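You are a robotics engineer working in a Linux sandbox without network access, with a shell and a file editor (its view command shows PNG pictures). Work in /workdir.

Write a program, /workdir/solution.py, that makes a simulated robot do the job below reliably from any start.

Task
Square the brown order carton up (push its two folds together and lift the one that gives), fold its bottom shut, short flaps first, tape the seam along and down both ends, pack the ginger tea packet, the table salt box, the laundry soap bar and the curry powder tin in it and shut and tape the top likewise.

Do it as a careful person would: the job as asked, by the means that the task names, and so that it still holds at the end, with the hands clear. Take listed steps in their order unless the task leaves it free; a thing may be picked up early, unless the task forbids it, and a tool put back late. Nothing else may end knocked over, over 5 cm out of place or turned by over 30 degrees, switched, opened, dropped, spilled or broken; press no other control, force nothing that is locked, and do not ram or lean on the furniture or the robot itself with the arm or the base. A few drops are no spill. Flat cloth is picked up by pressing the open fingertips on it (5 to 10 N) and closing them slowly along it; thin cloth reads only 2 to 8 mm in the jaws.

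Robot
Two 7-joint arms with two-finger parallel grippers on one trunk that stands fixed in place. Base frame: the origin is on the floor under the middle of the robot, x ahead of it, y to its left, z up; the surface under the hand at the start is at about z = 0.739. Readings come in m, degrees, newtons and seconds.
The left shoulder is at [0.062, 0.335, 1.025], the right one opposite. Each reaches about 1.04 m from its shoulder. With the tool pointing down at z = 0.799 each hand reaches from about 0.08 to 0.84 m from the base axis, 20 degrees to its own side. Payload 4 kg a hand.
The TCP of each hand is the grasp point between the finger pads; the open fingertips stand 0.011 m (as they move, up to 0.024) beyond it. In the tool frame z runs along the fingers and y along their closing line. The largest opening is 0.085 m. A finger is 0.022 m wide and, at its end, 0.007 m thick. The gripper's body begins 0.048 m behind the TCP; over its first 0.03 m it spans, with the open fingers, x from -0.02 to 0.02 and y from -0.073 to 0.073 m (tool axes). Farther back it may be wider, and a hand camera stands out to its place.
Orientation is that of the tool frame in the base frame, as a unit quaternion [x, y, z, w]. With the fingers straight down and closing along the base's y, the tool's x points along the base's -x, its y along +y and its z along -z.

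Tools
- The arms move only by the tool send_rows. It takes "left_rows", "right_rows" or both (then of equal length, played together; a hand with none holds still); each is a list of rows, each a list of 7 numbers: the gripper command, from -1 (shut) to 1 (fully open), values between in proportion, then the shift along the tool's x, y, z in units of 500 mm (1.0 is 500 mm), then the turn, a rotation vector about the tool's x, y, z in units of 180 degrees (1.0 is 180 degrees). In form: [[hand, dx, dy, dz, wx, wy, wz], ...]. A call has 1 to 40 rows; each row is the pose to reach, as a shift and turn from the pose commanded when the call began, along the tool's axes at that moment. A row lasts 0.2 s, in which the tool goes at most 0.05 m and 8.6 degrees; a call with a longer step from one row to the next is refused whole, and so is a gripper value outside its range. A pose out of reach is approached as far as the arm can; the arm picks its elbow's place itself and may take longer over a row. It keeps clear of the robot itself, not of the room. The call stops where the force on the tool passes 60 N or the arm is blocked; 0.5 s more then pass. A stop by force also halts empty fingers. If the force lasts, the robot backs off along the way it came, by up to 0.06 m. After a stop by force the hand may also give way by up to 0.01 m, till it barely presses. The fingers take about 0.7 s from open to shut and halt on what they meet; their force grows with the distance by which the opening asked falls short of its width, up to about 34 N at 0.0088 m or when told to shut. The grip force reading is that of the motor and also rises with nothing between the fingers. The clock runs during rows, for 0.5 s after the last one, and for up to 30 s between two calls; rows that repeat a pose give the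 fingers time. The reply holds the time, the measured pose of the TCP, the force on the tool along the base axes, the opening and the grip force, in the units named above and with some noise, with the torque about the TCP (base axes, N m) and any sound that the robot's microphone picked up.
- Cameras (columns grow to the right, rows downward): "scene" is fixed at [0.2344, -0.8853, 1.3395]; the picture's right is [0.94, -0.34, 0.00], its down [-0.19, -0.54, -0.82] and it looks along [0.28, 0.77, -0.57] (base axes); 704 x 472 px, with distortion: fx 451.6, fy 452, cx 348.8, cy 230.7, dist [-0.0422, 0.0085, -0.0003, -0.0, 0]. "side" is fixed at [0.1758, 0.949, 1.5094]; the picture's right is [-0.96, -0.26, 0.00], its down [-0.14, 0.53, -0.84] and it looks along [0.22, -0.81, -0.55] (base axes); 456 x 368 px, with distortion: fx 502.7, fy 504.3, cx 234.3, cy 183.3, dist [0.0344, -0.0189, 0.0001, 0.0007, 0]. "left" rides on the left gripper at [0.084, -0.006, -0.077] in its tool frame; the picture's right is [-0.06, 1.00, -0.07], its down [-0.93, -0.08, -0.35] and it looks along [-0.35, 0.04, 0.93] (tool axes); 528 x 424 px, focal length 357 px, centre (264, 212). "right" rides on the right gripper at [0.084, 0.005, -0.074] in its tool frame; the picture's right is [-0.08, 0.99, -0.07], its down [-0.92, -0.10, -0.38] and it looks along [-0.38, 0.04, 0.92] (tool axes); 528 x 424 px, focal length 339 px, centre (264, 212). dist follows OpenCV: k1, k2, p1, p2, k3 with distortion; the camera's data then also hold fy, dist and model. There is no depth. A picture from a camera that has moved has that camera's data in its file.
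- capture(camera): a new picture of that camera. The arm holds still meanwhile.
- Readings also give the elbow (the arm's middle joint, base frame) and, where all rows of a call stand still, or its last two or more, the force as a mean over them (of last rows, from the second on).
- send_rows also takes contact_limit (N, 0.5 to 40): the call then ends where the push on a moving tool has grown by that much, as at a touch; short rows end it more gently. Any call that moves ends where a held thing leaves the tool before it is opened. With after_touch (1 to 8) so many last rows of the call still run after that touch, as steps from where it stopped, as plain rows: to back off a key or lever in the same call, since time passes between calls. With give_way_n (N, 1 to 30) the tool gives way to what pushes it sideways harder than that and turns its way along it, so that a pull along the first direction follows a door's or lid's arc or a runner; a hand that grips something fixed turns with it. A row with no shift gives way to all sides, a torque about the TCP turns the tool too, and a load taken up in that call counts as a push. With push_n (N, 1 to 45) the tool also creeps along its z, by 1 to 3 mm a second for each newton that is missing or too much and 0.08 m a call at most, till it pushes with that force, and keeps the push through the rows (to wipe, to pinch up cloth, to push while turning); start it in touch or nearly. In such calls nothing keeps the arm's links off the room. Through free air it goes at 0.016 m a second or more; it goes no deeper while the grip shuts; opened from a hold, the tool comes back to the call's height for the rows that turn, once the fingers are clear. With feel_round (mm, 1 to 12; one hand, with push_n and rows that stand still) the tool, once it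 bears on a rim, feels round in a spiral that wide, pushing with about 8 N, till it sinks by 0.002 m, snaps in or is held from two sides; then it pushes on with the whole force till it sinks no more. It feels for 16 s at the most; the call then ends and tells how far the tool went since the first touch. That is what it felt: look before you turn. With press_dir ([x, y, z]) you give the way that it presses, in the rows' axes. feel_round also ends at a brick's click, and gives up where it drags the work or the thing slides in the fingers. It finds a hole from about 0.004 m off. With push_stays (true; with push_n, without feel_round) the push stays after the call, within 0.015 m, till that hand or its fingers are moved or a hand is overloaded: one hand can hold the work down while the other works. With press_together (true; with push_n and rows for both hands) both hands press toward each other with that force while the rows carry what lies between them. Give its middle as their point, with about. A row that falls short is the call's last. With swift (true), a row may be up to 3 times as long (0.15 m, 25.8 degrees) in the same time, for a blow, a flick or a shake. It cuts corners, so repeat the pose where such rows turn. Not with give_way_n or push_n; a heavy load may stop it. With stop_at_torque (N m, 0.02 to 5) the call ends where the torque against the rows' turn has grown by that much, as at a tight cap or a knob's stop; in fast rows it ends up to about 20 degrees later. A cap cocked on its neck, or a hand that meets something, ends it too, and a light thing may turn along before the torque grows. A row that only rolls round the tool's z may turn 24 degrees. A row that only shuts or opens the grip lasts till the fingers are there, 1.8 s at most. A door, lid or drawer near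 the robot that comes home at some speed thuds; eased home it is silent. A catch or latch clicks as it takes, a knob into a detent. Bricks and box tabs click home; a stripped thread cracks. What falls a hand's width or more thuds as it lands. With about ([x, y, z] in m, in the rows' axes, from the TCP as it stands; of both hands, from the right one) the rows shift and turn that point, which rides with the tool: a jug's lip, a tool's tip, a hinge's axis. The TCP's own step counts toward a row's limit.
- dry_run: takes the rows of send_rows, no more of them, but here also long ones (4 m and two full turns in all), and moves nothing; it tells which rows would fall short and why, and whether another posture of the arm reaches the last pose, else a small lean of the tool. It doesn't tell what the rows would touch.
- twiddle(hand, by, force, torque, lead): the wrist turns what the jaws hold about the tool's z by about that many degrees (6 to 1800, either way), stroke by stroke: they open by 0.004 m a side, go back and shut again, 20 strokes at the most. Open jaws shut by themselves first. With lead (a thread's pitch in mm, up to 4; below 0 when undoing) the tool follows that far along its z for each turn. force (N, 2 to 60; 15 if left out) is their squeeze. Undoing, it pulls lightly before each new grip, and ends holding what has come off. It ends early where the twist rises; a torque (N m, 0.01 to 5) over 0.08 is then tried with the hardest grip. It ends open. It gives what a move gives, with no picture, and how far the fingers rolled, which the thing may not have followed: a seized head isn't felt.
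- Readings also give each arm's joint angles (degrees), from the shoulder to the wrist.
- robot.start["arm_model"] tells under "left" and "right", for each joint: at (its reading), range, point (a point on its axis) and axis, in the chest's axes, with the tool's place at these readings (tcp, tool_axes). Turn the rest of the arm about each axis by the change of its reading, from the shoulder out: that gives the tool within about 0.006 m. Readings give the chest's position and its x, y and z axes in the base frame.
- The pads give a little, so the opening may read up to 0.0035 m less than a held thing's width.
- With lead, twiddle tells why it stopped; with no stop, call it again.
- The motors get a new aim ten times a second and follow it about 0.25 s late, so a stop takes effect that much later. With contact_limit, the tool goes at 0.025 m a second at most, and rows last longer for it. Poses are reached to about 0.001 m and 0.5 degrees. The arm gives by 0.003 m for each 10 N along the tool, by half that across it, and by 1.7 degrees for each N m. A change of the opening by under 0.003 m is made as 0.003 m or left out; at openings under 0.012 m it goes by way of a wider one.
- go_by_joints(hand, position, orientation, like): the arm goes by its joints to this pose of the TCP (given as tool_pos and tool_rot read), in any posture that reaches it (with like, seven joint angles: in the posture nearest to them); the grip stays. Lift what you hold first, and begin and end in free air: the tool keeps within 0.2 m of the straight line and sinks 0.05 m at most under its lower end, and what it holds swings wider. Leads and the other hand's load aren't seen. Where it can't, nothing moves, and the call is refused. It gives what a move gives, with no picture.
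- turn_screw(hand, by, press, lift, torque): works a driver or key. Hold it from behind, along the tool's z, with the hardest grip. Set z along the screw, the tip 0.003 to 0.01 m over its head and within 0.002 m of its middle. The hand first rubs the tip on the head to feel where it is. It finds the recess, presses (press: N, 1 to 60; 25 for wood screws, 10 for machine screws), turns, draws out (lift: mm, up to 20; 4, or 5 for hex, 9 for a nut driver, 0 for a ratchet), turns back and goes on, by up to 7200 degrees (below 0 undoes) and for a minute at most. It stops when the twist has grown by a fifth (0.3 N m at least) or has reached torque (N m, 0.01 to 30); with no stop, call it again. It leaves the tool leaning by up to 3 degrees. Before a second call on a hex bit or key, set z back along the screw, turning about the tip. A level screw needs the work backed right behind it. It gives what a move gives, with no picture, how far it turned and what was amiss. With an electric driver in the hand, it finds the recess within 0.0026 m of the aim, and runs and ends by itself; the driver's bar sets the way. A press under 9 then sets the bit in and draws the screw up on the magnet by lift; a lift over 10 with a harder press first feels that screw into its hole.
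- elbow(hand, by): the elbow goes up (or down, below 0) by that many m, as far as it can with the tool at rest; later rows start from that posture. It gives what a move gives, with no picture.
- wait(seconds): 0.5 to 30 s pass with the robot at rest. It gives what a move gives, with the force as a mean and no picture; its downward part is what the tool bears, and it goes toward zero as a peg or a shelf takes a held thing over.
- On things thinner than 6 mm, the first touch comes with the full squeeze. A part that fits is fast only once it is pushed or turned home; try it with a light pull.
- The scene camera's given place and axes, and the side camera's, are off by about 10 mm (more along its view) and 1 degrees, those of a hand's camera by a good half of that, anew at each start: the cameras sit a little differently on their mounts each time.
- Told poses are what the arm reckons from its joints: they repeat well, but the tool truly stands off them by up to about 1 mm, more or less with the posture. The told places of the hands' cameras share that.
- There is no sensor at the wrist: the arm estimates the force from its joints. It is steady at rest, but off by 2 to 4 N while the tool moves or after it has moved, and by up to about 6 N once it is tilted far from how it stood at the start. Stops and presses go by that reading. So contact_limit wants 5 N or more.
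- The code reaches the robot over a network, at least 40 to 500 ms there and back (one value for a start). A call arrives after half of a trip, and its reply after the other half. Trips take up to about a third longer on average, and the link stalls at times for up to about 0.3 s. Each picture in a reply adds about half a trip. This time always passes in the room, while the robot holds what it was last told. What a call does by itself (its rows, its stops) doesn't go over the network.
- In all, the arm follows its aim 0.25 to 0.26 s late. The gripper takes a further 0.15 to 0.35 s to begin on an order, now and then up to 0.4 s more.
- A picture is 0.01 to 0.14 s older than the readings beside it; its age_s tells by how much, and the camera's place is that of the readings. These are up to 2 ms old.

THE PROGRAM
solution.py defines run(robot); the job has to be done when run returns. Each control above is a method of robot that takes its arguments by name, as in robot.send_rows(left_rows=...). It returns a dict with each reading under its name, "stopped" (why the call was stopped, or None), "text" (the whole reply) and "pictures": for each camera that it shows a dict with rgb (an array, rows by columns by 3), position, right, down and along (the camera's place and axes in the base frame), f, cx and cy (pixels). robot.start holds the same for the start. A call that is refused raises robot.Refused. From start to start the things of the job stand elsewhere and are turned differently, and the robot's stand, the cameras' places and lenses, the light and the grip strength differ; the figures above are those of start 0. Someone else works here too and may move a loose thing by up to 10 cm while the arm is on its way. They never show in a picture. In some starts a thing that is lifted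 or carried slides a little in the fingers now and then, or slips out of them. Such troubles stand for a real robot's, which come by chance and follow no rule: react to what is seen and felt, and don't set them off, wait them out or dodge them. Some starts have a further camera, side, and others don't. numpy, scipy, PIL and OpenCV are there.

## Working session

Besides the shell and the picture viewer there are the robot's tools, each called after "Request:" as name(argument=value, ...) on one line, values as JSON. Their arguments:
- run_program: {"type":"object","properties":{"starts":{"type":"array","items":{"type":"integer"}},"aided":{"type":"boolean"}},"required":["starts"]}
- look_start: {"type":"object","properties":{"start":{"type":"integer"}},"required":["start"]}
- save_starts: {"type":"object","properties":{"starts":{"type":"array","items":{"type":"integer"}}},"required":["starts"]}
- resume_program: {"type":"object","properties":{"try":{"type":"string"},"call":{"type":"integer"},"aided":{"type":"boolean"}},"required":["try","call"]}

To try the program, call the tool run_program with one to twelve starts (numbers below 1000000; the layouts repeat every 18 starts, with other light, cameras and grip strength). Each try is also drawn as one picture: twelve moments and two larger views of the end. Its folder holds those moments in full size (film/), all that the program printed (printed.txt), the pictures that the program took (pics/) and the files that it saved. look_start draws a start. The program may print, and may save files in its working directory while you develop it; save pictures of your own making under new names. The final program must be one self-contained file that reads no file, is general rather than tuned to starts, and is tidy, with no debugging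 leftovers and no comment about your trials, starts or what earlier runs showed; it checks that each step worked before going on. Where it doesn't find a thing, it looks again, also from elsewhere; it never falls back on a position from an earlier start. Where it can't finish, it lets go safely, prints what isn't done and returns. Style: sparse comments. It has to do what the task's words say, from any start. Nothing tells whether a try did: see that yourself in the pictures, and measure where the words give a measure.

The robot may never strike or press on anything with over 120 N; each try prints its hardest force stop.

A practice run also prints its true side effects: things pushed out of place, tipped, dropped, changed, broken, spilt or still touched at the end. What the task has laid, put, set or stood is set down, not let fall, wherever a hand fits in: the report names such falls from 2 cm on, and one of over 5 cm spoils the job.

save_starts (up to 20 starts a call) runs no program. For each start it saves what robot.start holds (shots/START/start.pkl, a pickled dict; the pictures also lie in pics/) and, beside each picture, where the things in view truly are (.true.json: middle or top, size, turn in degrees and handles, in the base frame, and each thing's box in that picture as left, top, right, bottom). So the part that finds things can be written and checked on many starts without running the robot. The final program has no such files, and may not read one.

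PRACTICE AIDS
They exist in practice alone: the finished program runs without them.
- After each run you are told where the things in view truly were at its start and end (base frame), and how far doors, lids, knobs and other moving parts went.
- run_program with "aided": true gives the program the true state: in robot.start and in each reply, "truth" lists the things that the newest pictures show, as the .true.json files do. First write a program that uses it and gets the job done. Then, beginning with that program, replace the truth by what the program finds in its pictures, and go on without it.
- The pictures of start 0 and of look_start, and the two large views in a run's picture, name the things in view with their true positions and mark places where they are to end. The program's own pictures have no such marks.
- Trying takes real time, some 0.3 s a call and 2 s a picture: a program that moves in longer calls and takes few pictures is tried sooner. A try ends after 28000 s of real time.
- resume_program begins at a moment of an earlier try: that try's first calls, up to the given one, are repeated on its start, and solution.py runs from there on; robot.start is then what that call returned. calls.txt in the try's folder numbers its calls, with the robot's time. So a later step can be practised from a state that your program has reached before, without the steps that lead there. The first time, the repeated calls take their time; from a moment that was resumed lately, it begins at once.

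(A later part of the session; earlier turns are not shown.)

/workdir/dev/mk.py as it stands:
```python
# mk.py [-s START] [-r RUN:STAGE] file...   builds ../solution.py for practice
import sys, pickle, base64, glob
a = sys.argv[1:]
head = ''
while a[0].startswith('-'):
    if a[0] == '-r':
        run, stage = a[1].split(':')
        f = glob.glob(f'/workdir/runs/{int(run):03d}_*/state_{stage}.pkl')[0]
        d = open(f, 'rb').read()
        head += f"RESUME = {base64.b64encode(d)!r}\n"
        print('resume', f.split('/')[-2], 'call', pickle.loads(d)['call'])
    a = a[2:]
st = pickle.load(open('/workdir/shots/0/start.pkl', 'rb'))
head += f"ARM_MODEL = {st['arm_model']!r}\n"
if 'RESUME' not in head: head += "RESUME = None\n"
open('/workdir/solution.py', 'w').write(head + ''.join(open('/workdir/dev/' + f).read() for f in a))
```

```bash
cd /workdir && cat dev/x_probe.py; cat dev/hook.py | cut -c1-170; sed -n '/^class Arm/,/^class [B-Z]/p' src/a_geo.py | head -90
```

```text
def run(robot):
    s = robot.start
    print('q', [np.round(s[h + '_joint angles']).astype(int) for h in HANDS], [np.round(s[h + '_tool_pos'], 3) for h in HANDS], s.get('stopped'))
    print(brief(truth(robot.capture(camera='scene'))))


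import pickle, base64, sys, traceback, time
np.set_printoptions(precision=3, suppress=True, linewidth=200)


def truth(rep):
    t = rep.get('truth')
    if t is None:
        return {}
    if isinstance(t, dict):
        t = t.get('things', t)
    if isinstance(t, dict):
        out = {}
        for v in t.values():
            for a in (v['things'] if isinstance(v, dict) else v):
                out[a['name']] = a
        return out
    return {a['name']: a for a in t}


def carton_truth(T):
    k = 'brown order carton '
    if any(k + n + ' wall' not in T for n in ('right', 'back', 'left')):
        print('   no carton truth', [n[len(k):] for n in T if n.startswith(k)])
        return None
    FR, BR, BL = (np.array(T[k + n + ' wall']['pivot']) for n in ('right', 'back', 'left'))
    R = frame(-unit(T[k + 'back wall']['axis']), BL - BR)
    c = (np.array(T[k + 'right wall']['centre']) + T[k + 'left wall']['centre']) / 2
    return Carton(c, R, T[k + 'right wall']['now'])


def brief(T):
    s = ''
    for n, t in T.items():
        if n.startswith('brown') and 'now' in t:
            short = ''.join(w[0] for w in n.split()[3:])
            s += f"{short}:{t['now']:.0f} " * (abs(t['now']) > 2.5 and short not in ('bw', 'lw'))
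    if CARTON in T: s += f"{T[CARTON]['centre']} y{T[CARTON]['yaw']} t{T[CARTON]['tilt']}"
    return s


BOT = []


class Spy:
    def __init__(self, robot, calls=0):
        self.robot, self.calls, self.start, self.Refused = robot, calls, robot.start, robot.Refused
        self.first, self.T = truth(robot.start), {}

    def __getattr__(self, name):
        def call(**k):
            r = getattr(self.robot, name)(**k)
            self.calls += 1
            self.first = {**truth(r), **self.first}
            st = traceback.extract_stack()[:-1]
            f = [f for f in st if f.name in Job.__dict__][-1:] or st[-1:]
            where = f"{f[0].name}:{SOURCE[f[0].lineno - 1].strip()[:34]}"
            if any(f.name == 'travel' for f in st): where = f[0].name + ':travel'
            if name == 'capture':
                T = self.T = truth(r)
                pickle.dump((k['camera'], T, r.get('pictures', {}).get(k['camera'])), open(f'shot_{self.calls:03d}.pkl', 'wb')) if k['camera'] in HANDS else 0
                if k['camera'] not in HANDS: print(self.calls, 'shot', brief(T) if 'flip_gun' not in WATCH else [T.get(GUN, {}).get(k) for k in ('centre', 'yaw', 'tilt')]
            else:
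                s = ''
                for h in HANDS:
                    if h + '_rows' in k or k.get('hand') == h:
                        F = r.get(h + '_mean force') or r[h + '_wrist_force']
                        s += f" |{h[0]} F{np.round(F).astype(int)} gap{r[h + '_finger_gap'] * 1000:.0f} g{r[h + '_grip_force']:.0f}"
                        if BOT and h + '_rows' in k and 'travel' not in where:
                            p0, R0 = BOT[0].aim[h]
                            d = (np.array(r[h + '_tool_pos']) - p0 - R0 @ np.array(k[h + '_rows'][-1][1:4]) * 0.5) * 1000
                            if np.abs(d).max() > 1.4: s += f' d{np.round(d).astype(int)}'
                        if 'travel' in where or r['stopped']: s += f" q{np.round(r[h + '_joint angles']).astype(int)}"
                print(self.calls, f"{r['t']:.0f}s", where, name * (name != 'send_rows'), s, r['stopped'] or '', r.get('heard') or '')
                if WATCH and f[0].name in WATCH and name == 'send_rows' and 'travel' not in where and 'find' not in where:
                    self.capture(camera=WATCH[0])
            return r
        return call


class Keep(pickle.Pickler):
    def persistent_id(self, o):
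        if isinstance(o, Spy): return 'robot'
        if isinstance(o, type) and globals().get(o.__name__) is o: return o.__name__


def run(robot):
    import io
    spy = Spy(robot)
    sys.__stdout__ = sys.stdout
    OUT = sys.stdout = io.StringIO()
    first = 0
    if RESUME:
        import zlib
        u = pickle.Unpickler(io.BytesIO(zlib.decompress(base64.b64decode(RESUME))))
        u.persistent_load = lambda k: spy if k == 'robot' else globals()[k]
        spy.calls, first, job = u.load()
    else:
        job = Job(spy)
    if hasattr(job, 'slope'): job.gun_style = job.slope, dict(GRASPS)[job.slope]
    BOT.append(job.bot)
    for i, (name, action, done) in list(enumerate(job.steps()))[first:LAST + 1] + [(min(LAST + 1, 14), ('end', 0, lambda: 1))]:
        job.eyes.overview = job.eyes.latest = []
        if i: job.eyes.seen = np.float32(job.eyes.seen > 0.5)
        with open(f'state_{i}_{spy.calls}.pkl', 'wb') as f:
            Keep(f).dump((spy.calls, i, job))
        print('=====', i, name, 'call', spy.calls, 'cpu', round(time.process_time()))
        try:
            job.achieve(action, done)
        except Exception:
            print('FAILED', traceback.format_exc()[-700:])
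            break
    spy.capture(camera='scene')
    sys.stdout = sys.__stdout__
    print('reached', i, name, 'setbacks', OUT.getvalue().count('Setback'))
    open('log.txt', 'w').write(OUT.getvalue())
    pickle.dump((spy.first, vars(job.eyes.top)), open('first.pkl', 'wb'))


def why(self, steps, jaw, skip, margin=0.02, onward=False):
    out, bodies = [], []
    for h, poses in by_hand(steps).items():
        resting = all(pose is self.aim[h] for pose in poses)
        poses = poses[:1] if resting else poses
        strain, q, elbows = self.arm[h].plan(poses, self.joints(h) if onward else None)
        points, radii = self.spheres(h, poses, elbows, (jaw or {}).get(h, self.jaw[h]))
        bodies.append((points, radii))
        if resting: continue
        room = Arm.LIMITS - np.abs(q); k, j = np.unravel_index(room.argmin(), room.shape)
        if strain > 150: out.append(f'{h[0]}S{strain:.0f}q{j + 1}={q[k, j]:.0f}@{k}/{len(q)}')
        for n, box in self.things.items():
            g = box.distance(points) - radii; k, j = np.unravel_index(g.argmin(), g.shape)
            if n not in skip and g.min() < 0.008: out.append(f'{h[0]}{j}-{n.split()[1]}{g.min() * 1000:.0f}@{k}/{len(g)}')
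    if len(bodies) == 2:
        (a, ra), (b, rb) = bodies
        g = np.linalg.norm(a[:, :, None] - b[:, None], axis=3) - ra[:, None] - rb; k, i, j = np.unravel_index(g.argmin(), g.shape)
        if g.min() < 0.008: out.append(f'l{i}-r{j}:{g.min() * 1000:.0f}@{k}/{len(g)}')
    return ','.join(out)


_best = Bot.best
def best(self, motion, *options, jaw=None, skip=(CARTON,)):
    r = sorted((round(self.rate(sum(motion(*c), []), jaw, skip)), i, c) for i, c in enumerate(itertools.product(*options)))
    print('   best', sys._getframe(1 + (motion.__name__ == 'together')).f_code.co_name, 'motion', [(a, tuple(0 if isinstance(x, (list, tuple, np.ndarray)) else round(floa
    return motion(*r[0][2])
Bot.best = best

_follow = Bot.follow
def follow(self, h, steps, jaw):
    fr = sys._getframe(1).f_locals
    c = min(w[0] for w in fr['ways'])
    w = why(self, [{**self.aim, **s} for s in self.path(steps, 0.03, 15)], fr['jaw'], fr['skip'], onward=True)
    if w: print('   !! way', sys._getframe(2).f_code.co_name, round(c), w)
    return _follow(self, h, steps, jaw)
Bot.follow = follow

_room = Job.choose_station
def choose_station(self):
    _room(self)
    print('   station', self.station, round(heading(self.seam)) % 360, self.gun_style[0], 'flat', self.things[CARTON].centre, 'in the way', len(self.in_the_way()))
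Job.choose_station = choose_station
_feel = Job.feel
def feel(self, *a):
    r = _feel(self, *a)
    print('   felt', round(r * 1000, 1), 'table', round(self.bot.table + r, 4), 'true', self.bot.robot.first.get(TIN, {}).get('foot_top_z'))
    return r
Job.feel = feel


def versus(name, thing, T):
    if name not in T: return f'{name[:10]} at {thing.centre} y{heading(thing.R[:, 0]):.0f}'
    t = T[name]
    c = thing.centre
    if name == CARTON: c = c - thing.R @ swung(-X, Y, thing.corner) * HALF_WIDTH
    s = f"{name[:10]} err {((c - t['centre']) * 1000).round(1)} dy{wrap(heading(thing.R[:, 0]) - t['yaw'], 90):.1f}"
    if name == CARTON: s += f' corner {thing.corner:.1f} folds {np.round(thing.folds).ravel()} | {brief(T)}'
    return s


_find, _fit, _seek, _confirm = Eyes.find, Eyes.fit, Eyes.seek, Eyes.confirm
LOG = []
def find(self, name, *a, **k):
    LOG.clear()
    old = self.things.get(name)
    try:
        return _find(self, name, *a, **k)
    finally:
        t = self.things.get(name)
        print('   find', self.bot.robot.calls, ' '.join(LOG), t and versus(name, t, self.bot.robot.T), old and f'moved {((t.centre - old.centre) * 1000).round()[:2]} {ang
def confirm(self, name, *a):
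    LOG.clear()
    try:
        return _confirm(self, name, *a)
    finally:
        print('   confirm', self.bot.robot.calls, name[:10], ' '.join(LOG))
def fit(self, name, thing, shots, **k):
    r = _fit(self, name, thing, shots, **k)
    LOG.append(f'f{r[0] * 100:.0f}' + f'/{np.linalg.norm(r[1].centre - thing.centre) * 1000:.0f}' * (sys._getframe(1).f_code.co_name == 'confirm'))
    if k: print('   calibrated', round(r[0], 2), *[(f[:3] * 1000).round(1).tolist() + np.degrees(f[3:]).round(2).tolist() for f in self.fix.values()], versus(name, r[1], 
    return r
def seek(self, *a, **k):
    r = _seek(self, *a, **k)
    LOG.append(f's{r[0] * 100:.0f}')
    return r
Eyes.find, Eyes.fit, Eyes.seek, Eyes.confirm = find, fit, seek, confirm

_gog = Job.check_gun
def check_gun(self):
    _gog(self); grasp = self.gun_hold
    g, t = held_gun(self.bot.pose('right'), grasp), self.bot.robot.T.get(GUN)
    s = ''
    if t:
        c, h = (g.R.T @ (np.array(v) - g.centre) for v in (t['centre'], t['handles'][0]))
        s = f'true: nose {math.degrees(math.atan2(c[2] - h[2], c[0] - h[0])):+.1f} centre {(c * 1000).round()}'
    print('   GUN droop', round(self.gun_style[0] + heading(grasp[1][[0, 2], 2]), 1), 'slide', round((grasp[0] - HANDLE)[0] * 1000), 'bias', (self.gun_bias * [1, 1000]).r
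Job.check_gun = check_gun
class Arm:
    """Shoulder, elbow and wrist model of one arm, to tell how well it reaches a chain of poses."""
    SWIVELS = np.arange(-40, 91, 10)
    LIMITS = np.array([175, 126, 175, 145, 175, 117, 175.0])

    def __init__(self, hand, start):
        model = start['arm_model'][hand]
        points = np.array(model['point']) + start['chest position']
        self.side = 1 if hand == 'left' else -1
        self.shoulder = np.r_[points[0, :2], points[1, 2]]
        self.upper = np.linalg.norm(points[3] - points[1])
        self.fore = np.linalg.norm(points[5] - points[3])
        self.hand = np.linalg.norm(np.array(model['tcp']) - model['point'][5])

    def orientation(self, q):
        s = self.side
        return (turn(Z, -s * q[0]) @ turn(Y, q[1]) @ turn(Z, s * q[2]) @ turn(Y, q[3])
                @ turn(Z, s * q[4]) @ turn(Y, q[5]) @ turn(Z, s * q[6] + 180))

    def postures(self, poses):
        """Joint angles, elbow places and degrees of room for each pose and each swivel of the elbow."""
        def euler(M):
            return np.degrees([np.arctan2(M[..., 1, 2], M[..., 0, 2]), np.arccos(np.clip(M[..., 2, 2], -1, 1)),
                               np.arctan2(M[..., 2, 1], -M[..., 2, 0])])

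        def units(v):
            return v / np.linalg.norm(v, axis=-1, keepdims=True)

        a, b, s = self.upper, self.fore, self.side
        R = np.array([pose[1] for pose in poses])[:, None]
        wrist = np.array([pose[0] for pose in poses])[:, None] - self.hand * R[..., 2] - self.shoulder
        reach = np.linalg.norm(wrist, axis=-1, keepdims=True)
        n, span = wrist / reach, np.clip(reach, a - b + 0.002, a + b - 0.002)
        along = (a * a - b * b + span ** 2) / (2 * span)
        up = units(Z - n * n[..., 2:])
        swivel = np.radians(self.SWIVELS)[None, :, None]
        elbow = n * along + np.sqrt(a * a - along ** 2) * (np.cos(swivel) * up + np.sin(swivel) * s * np.cross(up, n))
        upper, fore = elbow / a, (n * span - elbow) / b
        axis = units(np.cross(upper, fore))
        q1, q2, q3 = euler(np.stack([np.cross(axis, upper), axis, upper], -1))
        q5, q6, q7 = euler(np.stack([np.cross(axis, fore), axis, fore], -2) @ (R * [-1, -1, 1]))
        q4 = np.degrees(np.arccos(np.clip((upper * fore).sum(-1), -1, 1)))
        q = np.stack([-s * q1, q2, s * q3, q4, s * q5, q6, s * q7], -1)
        room = np.minimum((self.LIMITS - np.abs(q)).min(-1), (a + b - reach[..., 0]) * 500)
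        forward = np.degrees(np.arccos(n[..., 2]) - np.arccos(along[..., 0] / a))
        return q, elbow + self.shoulder, np.minimum(np.minimum(room, q6 - 8), forward + 10)

    def plan(self, poses, now=None):
        """Cost, joint angles and elbow places of the chain of postures that keeps most room."""
        q, elbow, room = self.postures(poses)
        own = (np.maximum(0, 22 - room) ** 2 + 500 * np.maximum(0, 5 - room) + 0.05 * (self.SWIVELS - 4) ** 2
               + 1e5 * np.maximum(0, self.shoulder[2] + 0.02 - elbow[..., 2]) ** 2)
        cost = own[0] + (0 if now is None else 1e5 * (np.abs(q[0] - now).max(1) > 130))
        links = []
        for k in range(1, len(poses)):
            jump = np.abs(q[k][:, None] - q[k - 1][None]).max(2)
            total = cost[None] + 0.01 * jump ** 2 + 1e5 * (jump > 130)
            links.append(total.argmin(1))
            cost = own[k] + total.min(1)
        chain = [int(cost.argmin())]
        for link in reversed(links):
            chain.insert(0, int(link[chain[0]]))
        pick = np.arange(len(poses)), chain
        return own[pick].max() + 1e5 * (cost.min() - own[pick].sum() >= 1e5), q[pick], elbow[pick]
```

```bash
cd /workdir && sed -n 260,743p src/d_job.py
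```

```text
        def place(roll, lift):
            R = yaw @ turn(side, roll)
            return np.r_[self.station[:2], bot.table + lift - (corners @ (R @ carton.R)[2]).min()], R

        def motion(h, roll, slope):
            n, up = side * bot.arm[h].side, swung(Z, ahead, roll)

            def clamp(apart, to=carton.centre, R=np.eye(3)):
                pose = touching(frame(-swung(n, up, slope), -up), carton.centre + n * (half + apart), n, gap=OPEN)
                return {h: carried(pose, carton.centre, to, R)}

            return ([raised(clamp(0.04), 0.06), clamp(0.03)], [clamp(-CLAMP)],
                    [raised(clamp(-CLAMP), 0.025)] + [clamp(-CLAMP, *place(r, 0.025)) for r in range(0, 91, 10)],
                    [clamp(apart, *place(90, 0.001)) for apart in (-CLAMP, 0.02)], [clamp(0.045, *place(90, 0.06))])

        half = (HALF_LENGTH, HALF_WIDTH)[axis] + SKIN
        phases = near, close, carry, release, leave = bot.each(motion, range(-70, 1, 10), (15, 25, 40, 55), jaw=WIDE)
        bot.travel(sum(phases, []), WIDE)
        bot.move(near)
        bot.move(close, pace=0.005, hold=2)
        self.expect(after.but(centre=place(90, 0)[0]), *(carton.sheared(corner) for corner in (60, 35) if axis == 0))
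        why = bot.attempt(carry, pace=0.015, deg=5)
        if why:
            bot.move(carry[:1] + close + near[::-1], pace=0.01, deg=5)
            raise Trouble(why)
        bot.move(release, pace=0.005)
        bot.move(leave)

    def line_up(self):
        """Pinches both short flaps and turns the carton, held square, till its seam runs the way the tape will."""
        bot, carton = self.bot, self.carton
        end = carton.R[:, 0] * np.sign(carton.R[:, 0] @ (Y - self.seam))
        wall = carton.R @ swung(-X, Y, carton.corner)
        skew, yaw = wrap(heading(carton.R[:, 1]) - heading(wall)), wrap(heading(-self.seam) - heading(end))
        goal = np.r_[self.station[:2], carton.centre[2]]
        jaw = dict.fromkeys(HANDS, 0.035)

        def motion(h, camera, lean):
            def at(s):
                R = turn(Z, s * (yaw + skew)) @ frame(-swung(Z, wall, lean), wall * camera)
                out = turn(Z, s * yaw) @ end * bot.arm[h].side
                tip = carton.centre + s * (goal - carton.centre) + out * HALF_LENGTH + Z * (SHORT_HINGE + FLAP - 0.028)
                return {h: (tip - R[:, 2] * tip_length(0), R)}

            return ([raised(at(0), 0.06), at(0)], [raised(at(s), 0.006) for s in np.linspace(0, 1, 13)] + [at(1)],
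                    [raised(at(1), 0.06)])

        phases = near, carry, leave = bot.each(motion, (1, -1), range(-30, 31, 15), jaw=jaw)
        bot.travel(sum(phases, []), jaw)
        bot.move(near, pace=0.015, contact_limit=BUMP)
        bot.grip(**SHUT)
        self.expect(carton.but(centre=goal, R=turn(Z, yaw) @ carton.R, corner=90))
        try:
            require(all(bot.gap(h) > 0.002 for h in HANDS), 'the fingers missed a flap')
            bot.move(carry, pace=0.015, deg=5)
        finally:
            bot.grip(**jaw)
        bot.move(leave)

    def stance(self):
        """The way that the tape runs along the standing carton, and the way to the robot's left across it."""
        seam = self.carton.R[:, 0] * np.sign(self.carton.R[:, 0] @ self.seam)
        return seam, np.cross(seam, Z)

    def seal(self):
        self.taped[self.carton.upper] = False
        self.achieve(self.return_gun, self.gun_is_back)
        if self.carton.lean() < 25:
            self.fold_short_flaps()
        self.fold_long_flaps()
        self.tape()
        self.taped[self.carton.upper] = True
        self.put(*self.taken['right'])

    def fold_short_flaps(self):
        """Ends with the open right hand holding both of them down."""
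        bot, carton = self.bot, self.carton
        seam, left = self.stance()

        def short(R, out, fold, reach, aside, **fingers):
            hinge = carton.centre + out * HALF_LENGTH + Z * SHORT_HINGE + aside
            return on_flap(R, hinge, out, fold, reach, **fingers)

        def motion(camera, lean, slant, veer):
            spanning = frame(-swung(Z, -left, lean), -left * camera)
            outer = -np.sign(spanning[:, 1] @ seam)
            leaning = frame(-swung(Z, swung(seam, left, veer), slant), seam)

            def at(near, far):
                return {'left': short(leaning, seam, near, np.interp(near, [0, 55], [0.055, 0.03]), -left * 0.03),
                        'right': short(spanning, -seam, far, 0.058, -left * 0.02, gap=OPEN, finger=outer)}

            folding = [at(max(fold, 1.5 * fold), min(fold, 44)) for fold in range(-16, 65, 8)]
            closing = [at(96, fold) for fold in range(54, 95, 10)]
            gone = {**closing[-1], 'left': shifted(closing[-1]['left'], leaning[:, 2] * -0.12)}
            return [raised(at(-25, -25), 0.07), at(-25, -25)], folding, closing, [gone]

        jaw = {'left': 0, 'right': OPEN}
        phases = near, folding, closing, gone = bot.best(motion, (1, -1), (0, 8), (25, 35), (20, 35, 55), jaw=jaw)
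        bot.travel(sum(phases, []), jaw)
        bot.move(near)
        self.eyes.otherwise = [carton.folded(60, 0)]
        bot.move(folding, pace=0.012, hold=2)
        bot.insist('left', folding[-1])
        bot.move(only('right', closing), pace=0.012, hold=2)
        bot.insist('right', closing[-1])
        bot.attempt(only('left', gone))
        bot.insist('right', closing[-1])
        require(within(bot.pose('right'), closing[-1]['right'], 0.007), 'the short flaps do not go down')

    def fold_long_flaps(self):
        """Ends with the left hand on the seam, holding both of them down."""
        bot, carton = self.bot, self.carton
        seam, left = self.stance()

        def motion(h, lean, cant, camera):
            out = left * bot.arm[h].side
            hinge = carton.centre + out * HALF_WIDTH + Z * LONG_HINGE
            R = frame(-swung(swung(Z, out, lean), -seam, cant), swung(out, -Z, lean) * camera)
            folding = [on_flap(R, hinge, out, -8, 0.055)]
            start = shifted(folding[0], out * 0.077 - Z * 0.011)
            for fold in range(0, 91, 10):
                # Bearing down on the flap's edge, rather than pushing its face, keeps the carton from tipping.
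                on_edge = fold < 90 - lean
                reach = np.interp(fold, [0, 10, 60, 90], [FLAP, 0.072, 0.072, 0.065]) - (0 if on_edge else 0.015)
                point = hinge + swung(Z, -out, fold) * reach + swung(out, Z, fold) * SKIN
                folding.append((point - R @ [camera * (-0.004 if on_edge else 0.011), 0, tip_length(0)], R))
            phases = [shifted(start, Z * 0.06), start], folding + [shifted(folding[-1], -Z * HOLD_DOWN)]
            return [[{**bot.aim, h: pose} for pose in phase] for phase in phases]

        self.eyes.otherwise = [carton.folded(70, 5), carton.folded(90, 50)]
        for h in HANDS:
            phases = bot.best(motion, [h], (25, 35, 45), (0, 8, 16), (1, -1), jaw={h: 0})
            near, folding = (only(h, phase) for phase in phases)
            bot.travel(near + folding, SHUT)
            bot.move(near)
            bot.move(folding, pace=0.012, hold=8)
            if h == 'left':
                bot.move({'right': shifted(bot.aim['right'], Z * 0.11)}, pace=0.015)
            require(abs(bot.pose(h)[0][2] - folding[-2][h][0][2]) < 0.007, f'the {h} flap does not lie down')

        hold = self.taping(carton.top(), seam)[0][0]['left']
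        bot.move([{'left': shifted(bot.aim['left'], Z * 0.005)}, {'left': shifted(hold, Z * (HOLD_DOWN + 0.001))},
                  {'left': hold}], pace=0.006, deg=4, hold=2)
        bot.move({'right': shifted(bot.aim['right'], Z * 0.08 - left * 0.05)}, pace=0.015)
        self.things[CARTON] = carton.folded(90, 90)

    def taping(self, top, seam, last_tilt=55):
        """The left hand holds the flaps down; the gun's roller goes up one end, along, and down the other."""
        left = np.cross(seam, Z)
        R = frame(-swung(Z, left, 25), left)
        edge = left * -0.011 * cos_sin(25)[0] - Z * HOLD_DOWN
        on_seam = touching(R, top + seam * 0.05 + left * 0.004 + edge, Z)
        beside = touching(R, top + seam * 0.02 + left * 0.064 + edge, Z)
        end = HALF_LENGTH + SKIN
        wall, lid = ROLLER_RADIUS - WALL_PRESS, ROLLER_RADIUS - TOP_PRESS

        def at(hold, s, z, tilt):
            return {'left': hold, 'right': (top + seam * s + Z * z, frame(-left, -swung(Z, seam, tilt)))}

        depths, sag = (-0.01, -0.027, -TAB), 0.005
        marks = [(s, lid, np.interp(s, [-0.085, 0.104], [5, 55])) for s in np.linspace(-0.098, 0.104, 10)]
        return ([at(on_seam, -end - 0.035, 0.04, 5), at(on_seam, -end - 0.024, -TAB, 5)],
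                [at(on_seam, -end - wall, z, 5) for z in depths[::-1]],
                [at(on_seam, s, 0.022, 5) for s in (-end - ROLLER_RADIUS, marks[0][0])],
                [at(on_seam, *mark) for mark in marks[:2]],
                [at(pose, *marks[1]) for pose in (shifted(on_seam, Z * 0.025), shifted(beside, Z * 0.025), beside)],
                [at(beside, *mark) for mark in marks[2:]],
                [at(beside, end + s, z, last_tilt) for s, z in ((-0.004, 0.02), (0.02, 0.02), (0.02, depths[0] + sag))],
                [at(beside, end + wall, z + sag, last_tilt) for z in depths],
                [at(beside, end + wall, sag - TAB, tilt) for tilt in range(last_tilt - 8, 26, -5)])

    def last_tilt(self, top, seam):
        """The more squarely the gun points at the near end, the less it pries at a weak grip, but that takes room."""
        def fits(tilt):
            poses = by_hand(wielded(sum(self.taping(top, seam, tilt)[-3:], []), self.gun_hold))['right']
            butts = np.array([gun.centre + gun.R @ BUTT for gun in (held_gun(pose, self.gun_hold) for pose in poses)])
            return arm.plan(poses)[0] < 260 and np.linalg.norm((butts - arm.shoulder)[:, :2], axis=1).min() > 0.11

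        arm = self.bot.arm['right']
        return next(filter(fits, (75, 70, 65, 60) if self.bot.last['right_grip_force'] < 28 else ()), 55)

    def tape(self):
        bot, eyes = self.bot, self.eyes
        eyes.otherwise = []
        carton = eyes.find(CARTON, ['right'])
        eyes.otherwise = [carton.folded(90, 50)]
        seam, left = self.stance()
        phases = self.taping(carton.top(), seam)
        gun = eyes.find(GUN, ['right'])
        require(within(bot.pose('left'), phases[0][0]['left'], 0.04), 'the flaps are no longer held')
        self.take_gun(gun)
        for _ in range(2):
            if self.droop() > 9:
                self.straighten_gun()
            bot.travel(only('right', wielded(sum(phases, []), self.gun_hold)), skip=(GUN,))
            self.check_gun()
        try:
            self.roll_tape(*self.taping(carton.top(), seam, self.last_tilt(carton.top(), seam)))
        finally:
            reached = self.roller() - carton.top()
            for away in (seam * np.sign(reached @ seam) * 0.035 + Z * 0.005, Z * (0.105 - reached[2])):
                bot.attempt({'right': shifted(bot.aim['right'], away)}, pace=0.015)
            bot.attempt({'left': shifted(bot.aim['left'], Z * 0.08 + left * 0.05)}, pace=0.015)

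    def return_gun(self):
        gun, place = self.eyes.find(GUN, ['right']), self.gun_place
        if within((gun.centre, gun.R), (place.centre, place.R), 0.02):
            self.gun_place = None
        elif self.cramp(gun) > 1:
            self.drag_gun(gun)
        elif gun.R[2, 2] < 0:
            self.flip_gun(gun)
        else:
            self.take_gun(gun)
            self.put(*self.taken['right'])

    def room_round(self, gun, points, shift=0):
        return np.min([self.things[name].distance(gun.centre + points @ gun.R.T + shift) for name in (CARTON, LEAFLET)], 0)

    def cramp(self, gun):
        """Over 1 where the right hand lacks the room or the reach to take up a gun that lies so."""
        take = {'right': carried(gun_grasp(*self.gun_style), 0, gun.centre, gun.R)}
        ways = [self.hoisting(gun, 0.25, camera, 15) for camera in (1, -1)] if gun.R[2, 2] < 0 else [[take]]
        strain = min(self.bot.rate([raised(way[0], 0.09)] + way, {'right': 0.05}, (GUN,)) for way in ways)
        return max(0, 0.11 - self.room_round(gun, [BUTT, HANDLE]).min()) / 0.035 + max(0, strain - 200) / 100

    def drag_gun(self, gun):
        """Slides a fallen gun under the fingertips, to where the hand gets at its handle."""
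        bot, body = self.bot, np.array(GUN_SPHERES)
        hub = np.r_[(gun.centre + gun.R @ ROLL)[:2], bot.table + GUN_SIZE[2]]

        def hampered(shift):
            rubs = sum(np.maximum(0, body[:, 3] - self.room_round(gun, body[:, :3], shift * s)).max() for s in (0.2, 0.4, 0.7))
            brink, moved = max(0, 0.08 + self.eyes.top.distance(hub + shift)), gun.but(centre=gun.centre + shift)
            return 20 * (rubs + brink) + 0.3 * math.log1p(self.cramp(moved)) + math.dist(moved.centre, self.gun_place.centre)

        def motion(*style):
            return [[self.pressing('right', hub + way * s + Z * z, *style) for s, z in phase]
                    for phase in ([(0, 0.09), (0, 0.01)], [(0, -DRAG), (0.5, -DRAG), (1, -DRAG), (1, 0.07)])]

        way = min((swung(X, Y, deg) * far for deg in range(0, 360, 15) for far in (0.06, 0.12, 0.18, 0.24)), key=hampered)
        near, slide = bot.best(motion, *STANCES, jaw=SHUT, skip=(GUN,))
        bot.travel(near + slide, SHUT)
        bot.move(near, pace=0.015, contact_limit=BUMP)
        bot.move(slide, pace=0.008)
        self.things[GUN] = gun.but(centre=gun.centre + way)

    def hoisting(self, gun, sweep, camera, lean):
        """Steps that raise the butt of a lying gun toward its nose."""
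        nose, butt = unit(gun.R[:, 0] * [1, 1, 0]), np.r_[(gun.centre + gun.R @ BUTT)[:2], self.bot.table + 0.005]
        arc = [{'right': touching(frame(swung(-Z, nose, lean * s), nose * camera),
                                  butt + nose * sweep + swung(-nose * sweep, Z * 0.25, 75 * s), Z, gap=0.045)}
               for s in np.linspace(0, 1, 9)]
        return arc + [raised(arc[-1], 0.06)]

    def flip_gun(self, gun):
        """Lifted by its butt, a gun that fell on its roll swings down in the fingers and is trailed onto its plate."""
        bot = self.bot
        up, down = min(((self.hoisting(gun, 0.25, camera, lean), self.hoisting(self.gun_place, 0.335, -camera, 45)[::-1])
                        for camera in (1, -1) for lean in (30, 15)),
                       key=lambda phases: sum(bot.rate(phase, {'right': 0.045}, (GUN,)) for phase in phases))
        self.seize(GUN, up[0], 0.045, 0, [(0, 0, 0.17, 0.085), (0, 0, 0.25, 0.05)])
        bot.move(up, pace=0.015)
        bot.travel(down, skip=(GUN,))
        bot.move(down[:-1], pace=0.015)
        bot.attempt(down[-1], pace=0.005, contact_limit=BUMP)
        self.let_go(down[-1], 0.09, 0.045)
        self.things[GUN] = self.gun_place

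    def take_gun(self, gun):
        self.gun_place = self.gun_place or gun
        grasp = gun_grasp(*self.gun_style)
        take = {'right': carried(grasp, 0, gun.centre, gun.R)}
        self.seize(GUN, take, 0.05, 0, gun_spheres(grasp))
        self.taken['right'] = GUN, {'right': carried(grasp, 0, self.gun_place.centre, self.gun_place.R)}, 0.09, 0.05
        self.gun_seen = self.eyes.gun_in_hand(self.gun_style)
        self.gun_bias = self.gun_seen - self.gun_style
        self.lift(take)
        self.check_gun()

    def check_gun(self):
        """Follows the gun where it has slid or turned in the fingers."""
        self.gun_seen = self.eyes.gun_in_hand(self.gun_seen)
        self.gun_hold = gun_grasp(*self.gun_seen - self.gun_bias)
        self.bot.load['right'] = gun_spheres(self.gun_hold)

    def droop(self):
        return (self.gun_style + self.gun_bias - self.gun_seen)[0]

    def straighten_gun(self):
        """A gun that has drooped is hung nose down, where it droops no more, and turned back against the carton."""
        seam, left = self.stance()
        wall = self.carton.top() - seam * 0.03 - left * (HALF_WIDTH + SKIN) - Z * 0.04

        def hung(grasp, apart):
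            return {'right': carried(grasp, NOSE, wall - left * apart, frame(-left, -Z))}

        near, straight = hung(self.gun_hold, 0.06), gun_grasp(*self.gun_style)
        steps = [hung(self.gun_hold, 0.008), hung(straight, -0.004), hung(straight, 0.05)]
        self.bot.travel([near] + steps, skip=(GUN,))
        self.bot.move(steps, pace=0.01, deg=3)
        self.check_gun()
        self.gun_bias[0] -= np.clip(self.droop(), 0, 5)     # a creep toward the fingertips looks like a slight droop

    def roller(self):
        gun = held_gun(self.bot.pose('right'), self.gun_hold)
        return gun.centre + gun.R @ ROLLER

    def roll_tape(self, near, up, over, start, swap, along, corner, down, cut):
        """The tape is heard to rip off the roll for each stretch that sticks, and to snap when it is cut."""
        bot, offset, snug = self.bot, np.zeros(3), self.bot.gap('right')
        seam, left = self.stance()

        def go(steps, shift=offset, pace=0.005):
            bot.move(only('right', wielded(steps, self.gun_hold, shift)), pace=pace, deg=3, hold=2)

        def pried(mark, way):
            """Keeps the roller at its mark where the push has turned the gun in a weak grip and parted the fingers."""
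            p, R = mark['right']
            lever = R @ (ROLLER - HANDLE)
            turned = turn(left, np.sign(np.cross(lever, way) @ left) * 1800 * max(0, bot.gap('right') - snug))
            stray = turned @ lever - lever
            return {'right': (p + stray - way * (stray @ way), turned @ R)}

        def lay(marks, way):
            for before, mark in zip(marks[1:2] + marks, marks):
                bot.heard = ''
                for _ in range(8):
                    go([pried(mark, way)])
                    stuck, off = 'rip' in bot.heard, self.roller() - mark['right'][0]
                    lack = ROLLER_GIVE - (offset - off) @ way
                    offset[:] += way * np.clip(lack, -0.002 if stuck else 0.001, 0.003) - left * (off @ left) / 2
                    if stuck:
                        break
                    if lack < 0:
                        self.check_gun()
                        go([mark, before], way * -0.014)
                        go([before])
                require(stuck and ('snap' not in bot.heard or mark is down[-1]), 'the tape does not stick')

        def begin(lead, marks, way, doubt):
            go(lead, 0, 0.012)
            offset[:] = -way * doubt
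            lay(marks, way)

        require(abs(snug - 0.022) < 0.005, f'the {GUN} sits askew in the fingers')
        begin(near, up, seam, 0.007)
        begin(over, start, -Z, 0.001)
        bot.move(only('left', swap), pace=0.015, hold=2)
        lay(along, -Z)
        begin(corner, down, -seam, 0.003)
        for step in cut:
            if not bot.heard.endswith('snap'):
                go([step])
        require('snap' in bot.heard, 'the tape was not cut')

    def spread(self):
        """Bends the long top flaps outward, so that a hand with its camera fits in."""
        bot, carton = self.bot, self.carton
        _, left = self.stance()

        def motion(lean):
            def at(fold):
                return {h: on_flap(frame(-swung(Z, out, lean), out), carton.centre + out * HALF_WIDTH + Z * LONG_HINGE,
                                   -out, fold, 0.06) for h, out in zip(HANDS, (left, -left))}

            return ([raised(at(-12), 0.06), at(-12)], [at(fold) for fold in range(0, 81, 10)],
                    [at(fold) for fold in range(70, 19, -10)] + [raised(at(20), 0.06)])

        phases = near, bend, leave = bot.best(motion, (20, 30), jaw=SHUT)
        bot.travel(sum(phases, []), SHUT)
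        bot.move(near)
        self.expect(carton.folded(0, -45))
        bot.move(bend, pace=0.012, hold=12)
        bot.move(leave)

    def seize(self, name, take, opening, squeeze, spheres):
        bot, (h,) = self.bot, take
        bot.travel([raised(take, 0.09), take], {h: opening})
        self.eyes.confirm(name, [h])
        bot.move(take, pace=0.015, contact_limit=BUMP)
        bot.grip(**{h: squeeze})
        if not bot.holds(h):
            bot.grip(**{h: opening})
            raise Trouble(f'the fingers missed the {name}')
        bot.load[h], self.taken[h] = spheres, (name, take, 0.07, opening)

    def lift(self, take):
        self.bot.move([raised(take, z) for z in (0.002, 0.006, 0.012, 0.02, 0.07)], pace=0.012, hold=2)

    def put(self, name, place, height, opening, leeway=0.04):
        bot, (h,) = self.bot, place
        bot.travel([raised(place, height), place], skip=(name,))
        bot.attempt(raised(place, -0.001), pace=0.01, contact_limit=BUMP)
        if bot.pose(h)[0][2] > place[h][0][2] + leeway:
            bot.move(raised(place, height), pace=0.015)
            raise Trouble(f'something is in the way of the {name}')
        self.let_go(place, height, opening)

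    def let_go(self, place, height, opening):
        bot, (h,) = self.bot, place
        bot.load[h] = []
        bot.grip(**{h: opening})
        bot.move(raised(place, height), pace=0.015)

    def grasp(self, name, h, twist, lean):
        good = self.things[name]
        camera = turn(Z, twist) @ good.R[:, 0]
        R = frame(-swung(Z, -camera, lean), camera)
        return {h: (good.centre + Z * (good.half[2] - 0.021) - R[:, 2] * tip_length(2 * good.half[1]), R)}

    def easiest(self, names):
        def effort(name):
            jaw = dict.fromkeys(HANDS, 2 * self.things[name].half[1] + 0.014)
            return min(self.bot.rate(self.grasp(name, h, twist, 0), jaw, (name,)) for h in HANDS for twist in twists(name))

        return min(names, key=effort)

    def transfer(self, name, foot, headings, lift, skip=()):
        bot, good = self.bot, self.things[name]
        width, goal = 2 * good.half[1], foot + Z * good.half[2]
        opening = width + 0.014

        def motion(h, twist, lean, facing):
            take = self.grasp(name, h, twist, lean)
            place = {h: carried(take[h], good.centre, goal, turn(Z, facing - heading(take[h][1][:, 0])))}
            return [raised(take, 0.07), take], [raised(place, lift), place]

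        (_, take), (_, place) = bot.best(motion, HANDS, twists(name), (0, 5, 10), headings,
                                         jaw=dict.fromkeys(HANDS, opening), skip=(name, *skip))
        h, = take
        self.eyes.park(other(h))
        self.seize(name, take, opening, width - 0.003, [(x, 0, 0.02, 0.032) for x in (-0.03, 0, 0.03)])
        try:
            self.lift(take)
            self.put(name, place, lift, width + 0.007, 0.012)
        finally:
            if not bot.load[h]:     # set down or slipped, it lies under the hand
                p, R = carried((good.centre, good.R), take[h][0], bot.aim[h][0], bot.aim[h][1] @ take[h][1].T)
                self.things[name] = good.but(centre=np.r_[p[:2], goal[2]], R=turn(Z, heading(R[:, 0])))

    def in_carton(self, name):
        return self.carton.folded(0, 0).distance(self.things[name].centre) < 0

    def take_stock(self):
        """Returns the goods that are still to be packed."""
        for name in filter(self.in_carton, list(self.loose)):
            if not self.eyes.shows(name):
                with contextlib.suppress(Trouble):      # if it is not on the table either, the walls hide it
                    self.eyes.find(name, ['left'])
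            if self.in_carton(name):
                self.loose.remove(name)
                self.stacks[np.sign((self.things[name].centre - self.carton.centre) @ self.seam)].append(name)
        return self.loose

    def pack(self):
        """Two stacks, layer by layer: the tallest thing shares one with the lowest, and the tin bears nothing."""
        while self.take_stock():
            order = sorted(GOODS, key=lambda good: self.things[good].half[2])
            mate = dict(zip(order, order[::-1]))
            name = self.easiest([good for good in self.loose if good != TIN and mate[good] in self.loose] or self.loose)
            end = min(self.stacks, key=lambda e: (self.stacks[e] != [mate[name]], len(self.stacks[e])))
            self.eyes.find(name, ['left'])
            seam, left = self.stance()
            height = 4 * SKIN + sum(2 * self.things[good].half[2] for good in self.stacks[end])
            foot = np.r_[(self.carton.centre + seam * end * 0.039)[:2], self.bot.table + height]
            self.transfer(name, foot, (heading(left), heading(-left)), 0.21 - height, (CARTON, *GOODS.keys() - self.loose))
            self.eyes.find(CARTON)


def run(robot):
    job = Job(robot)
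    steps = job.steps()
    for k, (task, action, done) in enumerate(steps):
        try:
            job.achieve(action, done)
        except (Trouble, robot.Refused) as trouble:
            print(f'Could not {task} ({trouble}). Not done: ' + ', '.join(step[0] for step in steps[k:]) + '.')
            with contextlib.suppress(Trouble, robot.Refused):
                job.withdraw()
            return
    print('The carton is packed and sealed.')
```

```bash
cd /workdir && ./mk.py -l 0 && sed -n 1,150p src/a_geo.py | cut -c1-135
```

```text
"""Erects, tapes, packs and seals the order carton. Lengths are in metres, angles in degrees."""
import contextlib
import itertools
import math
import re

import cv2
import numpy as np
from scipy.optimize import least_squares
from scipy.spatial.transform import Rotation

X, Y, Z = np.eye(3)
HANDS = ('left', 'right')
OPEN = 0.085
WIDE, SHUT = dict.fromkeys(HANDS, OPEN), dict.fromkeys(HANDS, 0.0)

# Carton, measured from its middle to the middle of the board.
HALF_LENGTH, HALF_WIDTH = 0.107, 0.077
SHORT_HINGE, LONG_HINGE = 0.0468, 0.0507
FLAP, SKIN, NOTCH = 0.0755, 0.002, 0.003
FLAT_MIDDLE, FLAT_TOP = 0.0065, {'left': 0.0097, 'right': 0.0132}

GOODS = {
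    'ginger tea packet': (0.095, 0.050, 0.036),
    'table salt box': (0.085, 0.052, 0.040),
    'laundry soap bar': (0.100, 0.046, 0.034),
    'curry powder tin': (0.050, 0.050, 0.042),
}
TIN = 'curry powder tin'
CARTON, GUN, LEAFLET = 'brown order carton', 'red tape gun', 'carton leaflet'

# Tape gun in its own axes: x to the nose, y to the side of the roll, z off the steel plate.
GUN_SIZE = (0.307, 0.125, 0.058)
HANDLE = np.array([-0.034, -0.018, 0.0])    # held right behind the roll, or the nose droops
GRASPS = (95, 0), (90, 0), (80, -0.003), (70, -0.007)    # slopes, and slides that keep the fingertips off the roll
GUN_GRIP = (-0.087, -0.018, 0.0), (0.132, 0.020, 0.030)
BUTT, PLATE_CORNER = np.array([-0.125, -0.018, 0.0]), (-0.037, 0.024)
ROLL, NOSE = np.array([0.036, 0.009, 0.0]), np.array([0.152, -0.05, -0.029])
HUB, HUB_RADIUS = ROLL + Z * 0.025, 0.037
ROLLER, ROLLER_RADIUS = np.array([0.1415, -0.050, 0.0]), 0.012
GUN_SPHERES = [(0.036, 0.009, 0, 0.056), (0.13, -0.04, 0, 0.03), (0.09, -0.03, 0, 0.035), (-0.135, -0.018, 0, 0.022),
               (-0.09, -0.018, 0, 0.022)]

HANDY = np.array([0.50, -0.14])     # where both hands work best
WORK_AREA = (0.30, 0.50, 0.4)
OFF_TABLE = {'left': 0.0016, 'right': 0.006}    # of the fingertips, as they push the folds
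STANCES = range(-15, 46, 10), (0, 90, -90)      # leans and rolls of a hand that presses on the flat carton
TRIES = 5
TAB = 0.043                         # tape down each end
# How far the hands aim past a surface; the give of the arms turns that into a push.
DRAG, CLAMP, HOLD_DOWN, WALL_PRESS, TOP_PRESS = 0.006, 0.005, 0.014, 0.009, 0.004
ROLLER_GIVE = 0.0065
BUMP = 10                           # newtons


class Trouble(Exception):
    pass


def require(condition, problem):
    if not condition:
        raise Trouble(problem)


def unit(v):
    v = np.asarray(v, float)
    return v / np.linalg.norm(v)


def cos_sin(deg):
    return math.cos(math.radians(deg)), math.sin(math.radians(deg))


def swung(a, b, deg):
    c, s = cos_sin(deg)
    return a * c + b * s


def turn(axis, deg):
    return cv2.Rodrigues(unit(axis) * math.radians(deg))[0]


def heading(v):
    return math.degrees(math.atan2(v[1], v[0]))


def wrap(deg, period=360):
    return (deg + period / 2) % period - period / 2


def frame(z, x):
    z = unit(z)
    x = unit(x - z * np.dot(x, z))
    return np.column_stack([x, np.cross(z, x), z])


def angle(a, b):
    return math.degrees(math.acos(np.clip((np.trace(a.T @ b) - 1) / 2, -1, 1)))


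def within(a, b, slack):
    return np.linalg.norm(a[0] - b[0]) < slack and angle(a[1], b[1]) < 400 * slack


def blend(a, b, s):
    twist = Rotation.from_matrix(a[1].T @ b[1]).as_rotvec()
    return a[0] + s * (b[0] - a[0]), a[1] @ cv2.Rodrigues(s * twist)[0]


def shifted(pose, by):
    return pose[0] + by, pose[1]


def carried(pose, about, to, R):
    return to + R @ (pose[0] - about), R @ pose[1]


def by_hand(steps):
    steps = steps if isinstance(steps, list) else [steps]
    return {h: [step[h] for step in steps] for h in steps[0]}


def raised(step, by):
    return {h: shifted(pose, Z * by) for h, pose in step.items()}


def only(hand, steps):
    return [{hand: step[hand]} for step in steps]


def other(hand):
    return HANDS[hand == 'left']


def tip_length(gap):
    return float(np.interp(gap, [0, 0.03, 0.05, 0.07, OPEN], [0.024, 0.0232, 0.0212, 0.0168, 0.011]))


def touching(R, point, *normals, gap=0.0, finger=0):
    """Tool pose at which the fingertips (or the one on that side of the tool) touch planes through a point."""
    thick = 0.0035 if finger else gap / 2 + 0.007
    stand_off = sum(n * (abs(R[:, 0] @ n) * 0.011 + abs(R[:, 1] @ n) * thick) for n in normals)
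    return point + stand_off - R @ [0, finger * (gap / 2 + thick), tip_length(gap)], R


def on_flap(R, hinge, out, fold, reach, **fingers):
    """Tool pose that holds an upright flap folded that far, away from the side `out`."""
    normal = swung(out, Z, fold)
    return touching(R, hinge + swung(Z, -out, fold) * reach + normal * SKIN, normal, **fingers)
```

Request:
run_program(starts=[3059], aided=true)

```text
start 3059: the program ran to its end; ended at 608 s after 282 calls; force stops 0; side effects: none; picture: runs/091_start3059/film.png
truly, at the start (base frame, m): brown order carton middle [0.515, 0.007, 0.746], turned -71.0 degrees; ginger tea packet middle [0.343, 0.229, 0.762], turned 49.0 degrees; brown order carton inside top [0.473, -0.008, 0.822], turned -71.0 degrees; table salt box middle [0.285, 0.405, 0.764], turned -116.0 degrees; laundry soap bar middle [0.591, 0.37, 0.761], turned 117.0 degrees; curry powder tin middle [0.476, 0.312, 0.765], turned -131.0 degrees; brown order carton back bottom flap middle [0.48, -0.164, 0.755], turned to 0.0 degrees (shut 90.0, open 0.0); brown order carton front bottom flap middle [0.431, -0.023, 0.746], turned to 0.0 degrees (shut 90.0, open 0.0); brown order carton left bottom flap middle [0.425, 0.007, 0.752], turned to 0.0 degrees (shut 90.0, open 0.0); brown order carton back wall middle [0.564, -0.135, 0.755], turned to 178.0 degrees (shut 90.0, open 0.0); brown order carton left wall middle [0.505, 0.035, 0.752], turned to 2.0 degrees (shut 90.0, open 0.0); brown order carton back top flap middle [0.648, -0.106, 0.755], turned to 0.0 degrees (shut 90.0, open 0.0); brown order carton left top flap middle [0.585, 0.063, 0.752], turned to 0.0 degrees (shut 90.0, open 0.0); brown order carton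 front top flap middle [0.599, 0.036, 0.746], turned to 0.0 degrees (shut 90.0, open 0.0)
truly, at the end (base frame, m): brown order carton middle [0.515, 0.007, 0.746], turned -71.0 degrees; ginger tea packet middle [0.343, 0.229, 0.762], turned 49.0 degrees; brown order carton inside top [0.473, -0.008, 0.822], turned -71.0 degrees; table salt box middle [0.285, 0.405, 0.764], turned -116.0 degrees; laundry soap bar middle [0.591, 0.37, 0.761], turned 117.0 degrees; curry powder tin middle [0.476, 0.312, 0.765], turned -131.0 degrees
truly, parts that move: brown order carton back bottom flap turns from 90 (shut) to 0 (open) degrees: 0 at the start, 0 to 0 on the way, 0 at the end; brown order carton front bottom flap turns from 90 (shut) to 0 (open) degrees: 0 at the start, 0 to 0 on the way, 0 at the end; brown order carton left bottom flap turns from 90 (shut) to 0 (open) degrees: 0 at the start, 0 to 0 on the way, 0 at the end; brown order carton back wall turns from 90 (shut) to 0 (open) degrees: 178 at the start, 178 to 178 on the way, 178 at the end; brown order carton left wall turns from 90 (shut) to 0 (open) degrees: 2 at the start, 2 to 2 on the way, 2 at the end; brown order carton back top flap turns from 90 (shut) to 0 (open) degrees: 0 at the start, 0 to 0 on the way, 0 at the end; brown order carton left top flap turns from 90 (shut) to 0 (open) degrees: 0 at the start, 0 to 0 on the way, 0 at the end; brown order carton front top flap turns from 90 (shut) to 0 (open) degrees: 0 at the start, 0 to 0 on the way, 0 at the end
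reached 0 find the things setbacks 5
```

```bash
cd /workdir && f=$(find runs/091_start3059 -name log.txt); n=$(grep -n Setback $f | head -1 | cut -d: -f1); sed -n "$((n-16)),$((n+8))p" $f | cut -c1-230; grep -n -B3 Setback $f | tail -5 | cut -c1-230
```

```text
37 86s survey:travel   |r F[-2 -2 -3] gap85 g0 q[ -4  23   8  70 -44  56  22]  
39 90s survey:travel   |r F[-2 -1 -2] gap85 g0 q[  6  27   7  65 -43  56  19]  
   find 40 s92 f85 s92 f89 carton lea err [-19.7  -4.1  -1. ] dy0.1 None
41 93s survey:travel   |r F[ 0 -2  0] gap85 g0 q[ -5  20  12  84 -24  58  47]  
42 94s survey:travel   |r F[-1 -1 -2] gap85 g0 q[ -7  20  12  86 -22  57  51]  
   find 43 s77 s48 s78 s44 f99 f21 red tape g err [ 1.1  1.9 -0. ] dy0.0 None
44 98s survey:travel   |r F[ 0 -2 -2] gap85 g0 q[-2 19 23 53 -7 91  6]  
45 103s survey:travel   |l F[0 0 4] gap85 g0 q[-24  21 -18 117 -20  57 133]  
   find 46 s84 s88 s91 s77 s85 f100 f22 f79 ginger tea err [ 1.1  0.  -0. ] dy-0.5 None
   !! way view 81867 lS81563q7=160@10/38
47 108s survey:travel   |l F[-1 -1  3] gap85 g0 q[-20  52 -62 119 -65  -6 144]  
48 113s survey:travel elbow  |l F[ 0 -2  4] gap85 g0 q[-16  47 -53 119  43  -4  34]  
49 115s survey:travel   |l F[ 2 -1  7] gap85 g0 q[ 35  65 -24  76   8 -20  24]  
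50 118s survey:travel   |l F[ 0 -2  6] gap85 g0 q[ 54  93 -17   3   2  19  19]  
51 122s survey:travel   |l F[ 0 -1  7] gap85 g0 q[ 54  84 -13   2   3  29  14]  
   find 51 s60 s61 None None
Setback: the left hand cannot get there: it found no way there; nothing moved
52 124s withdraw:bot.attempt({h: (p + (Z - R[:, 2])   |l F[ 0 -2  2] gap85 g0  
53 127s withdraw:travel   |l F[-1 -2  3] gap85 g0 q[ 27  30 -18  72  -4  34   9]  
54 129s withdraw:travel   |l F[ 0 -1  2] gap85 g0 q[12 17 -7 56  2 86  3]  
55 130s withdraw:travel   |l F[ 0 -1  2] gap85 g0 q[12 17 -7 55  2 86  2]  
   best survey motion [(1, (-15, 0))] 
58 135s survey:travel   |l F[ 0 -2  1] gap0 g33 q[27 48 -9 64  6 84 -4]  
59 136s survey:travel   |l F[ 2 -1  2] gap0 g33 q[28 47 -9 64  6 84 -4]  
60 139s feel:bot.move(raised(step, doubt), pace   |l F[ 2 -1  1] gap0 g33  
--
234-266 577s survey:travel   |l F[ 2 -2  5] gap85 g0 q[  48   88  -59   17 -114  -18  176]  
235-267 579s survey:travel   |l F[ 0 -2  5] gap85 g0 q[ 48  85 -92  15 -83 -30 176]  
236-   find 267 s63 s62 None None
237:Setback: the left hand cannot get there: it found no way there; nothing moved
```

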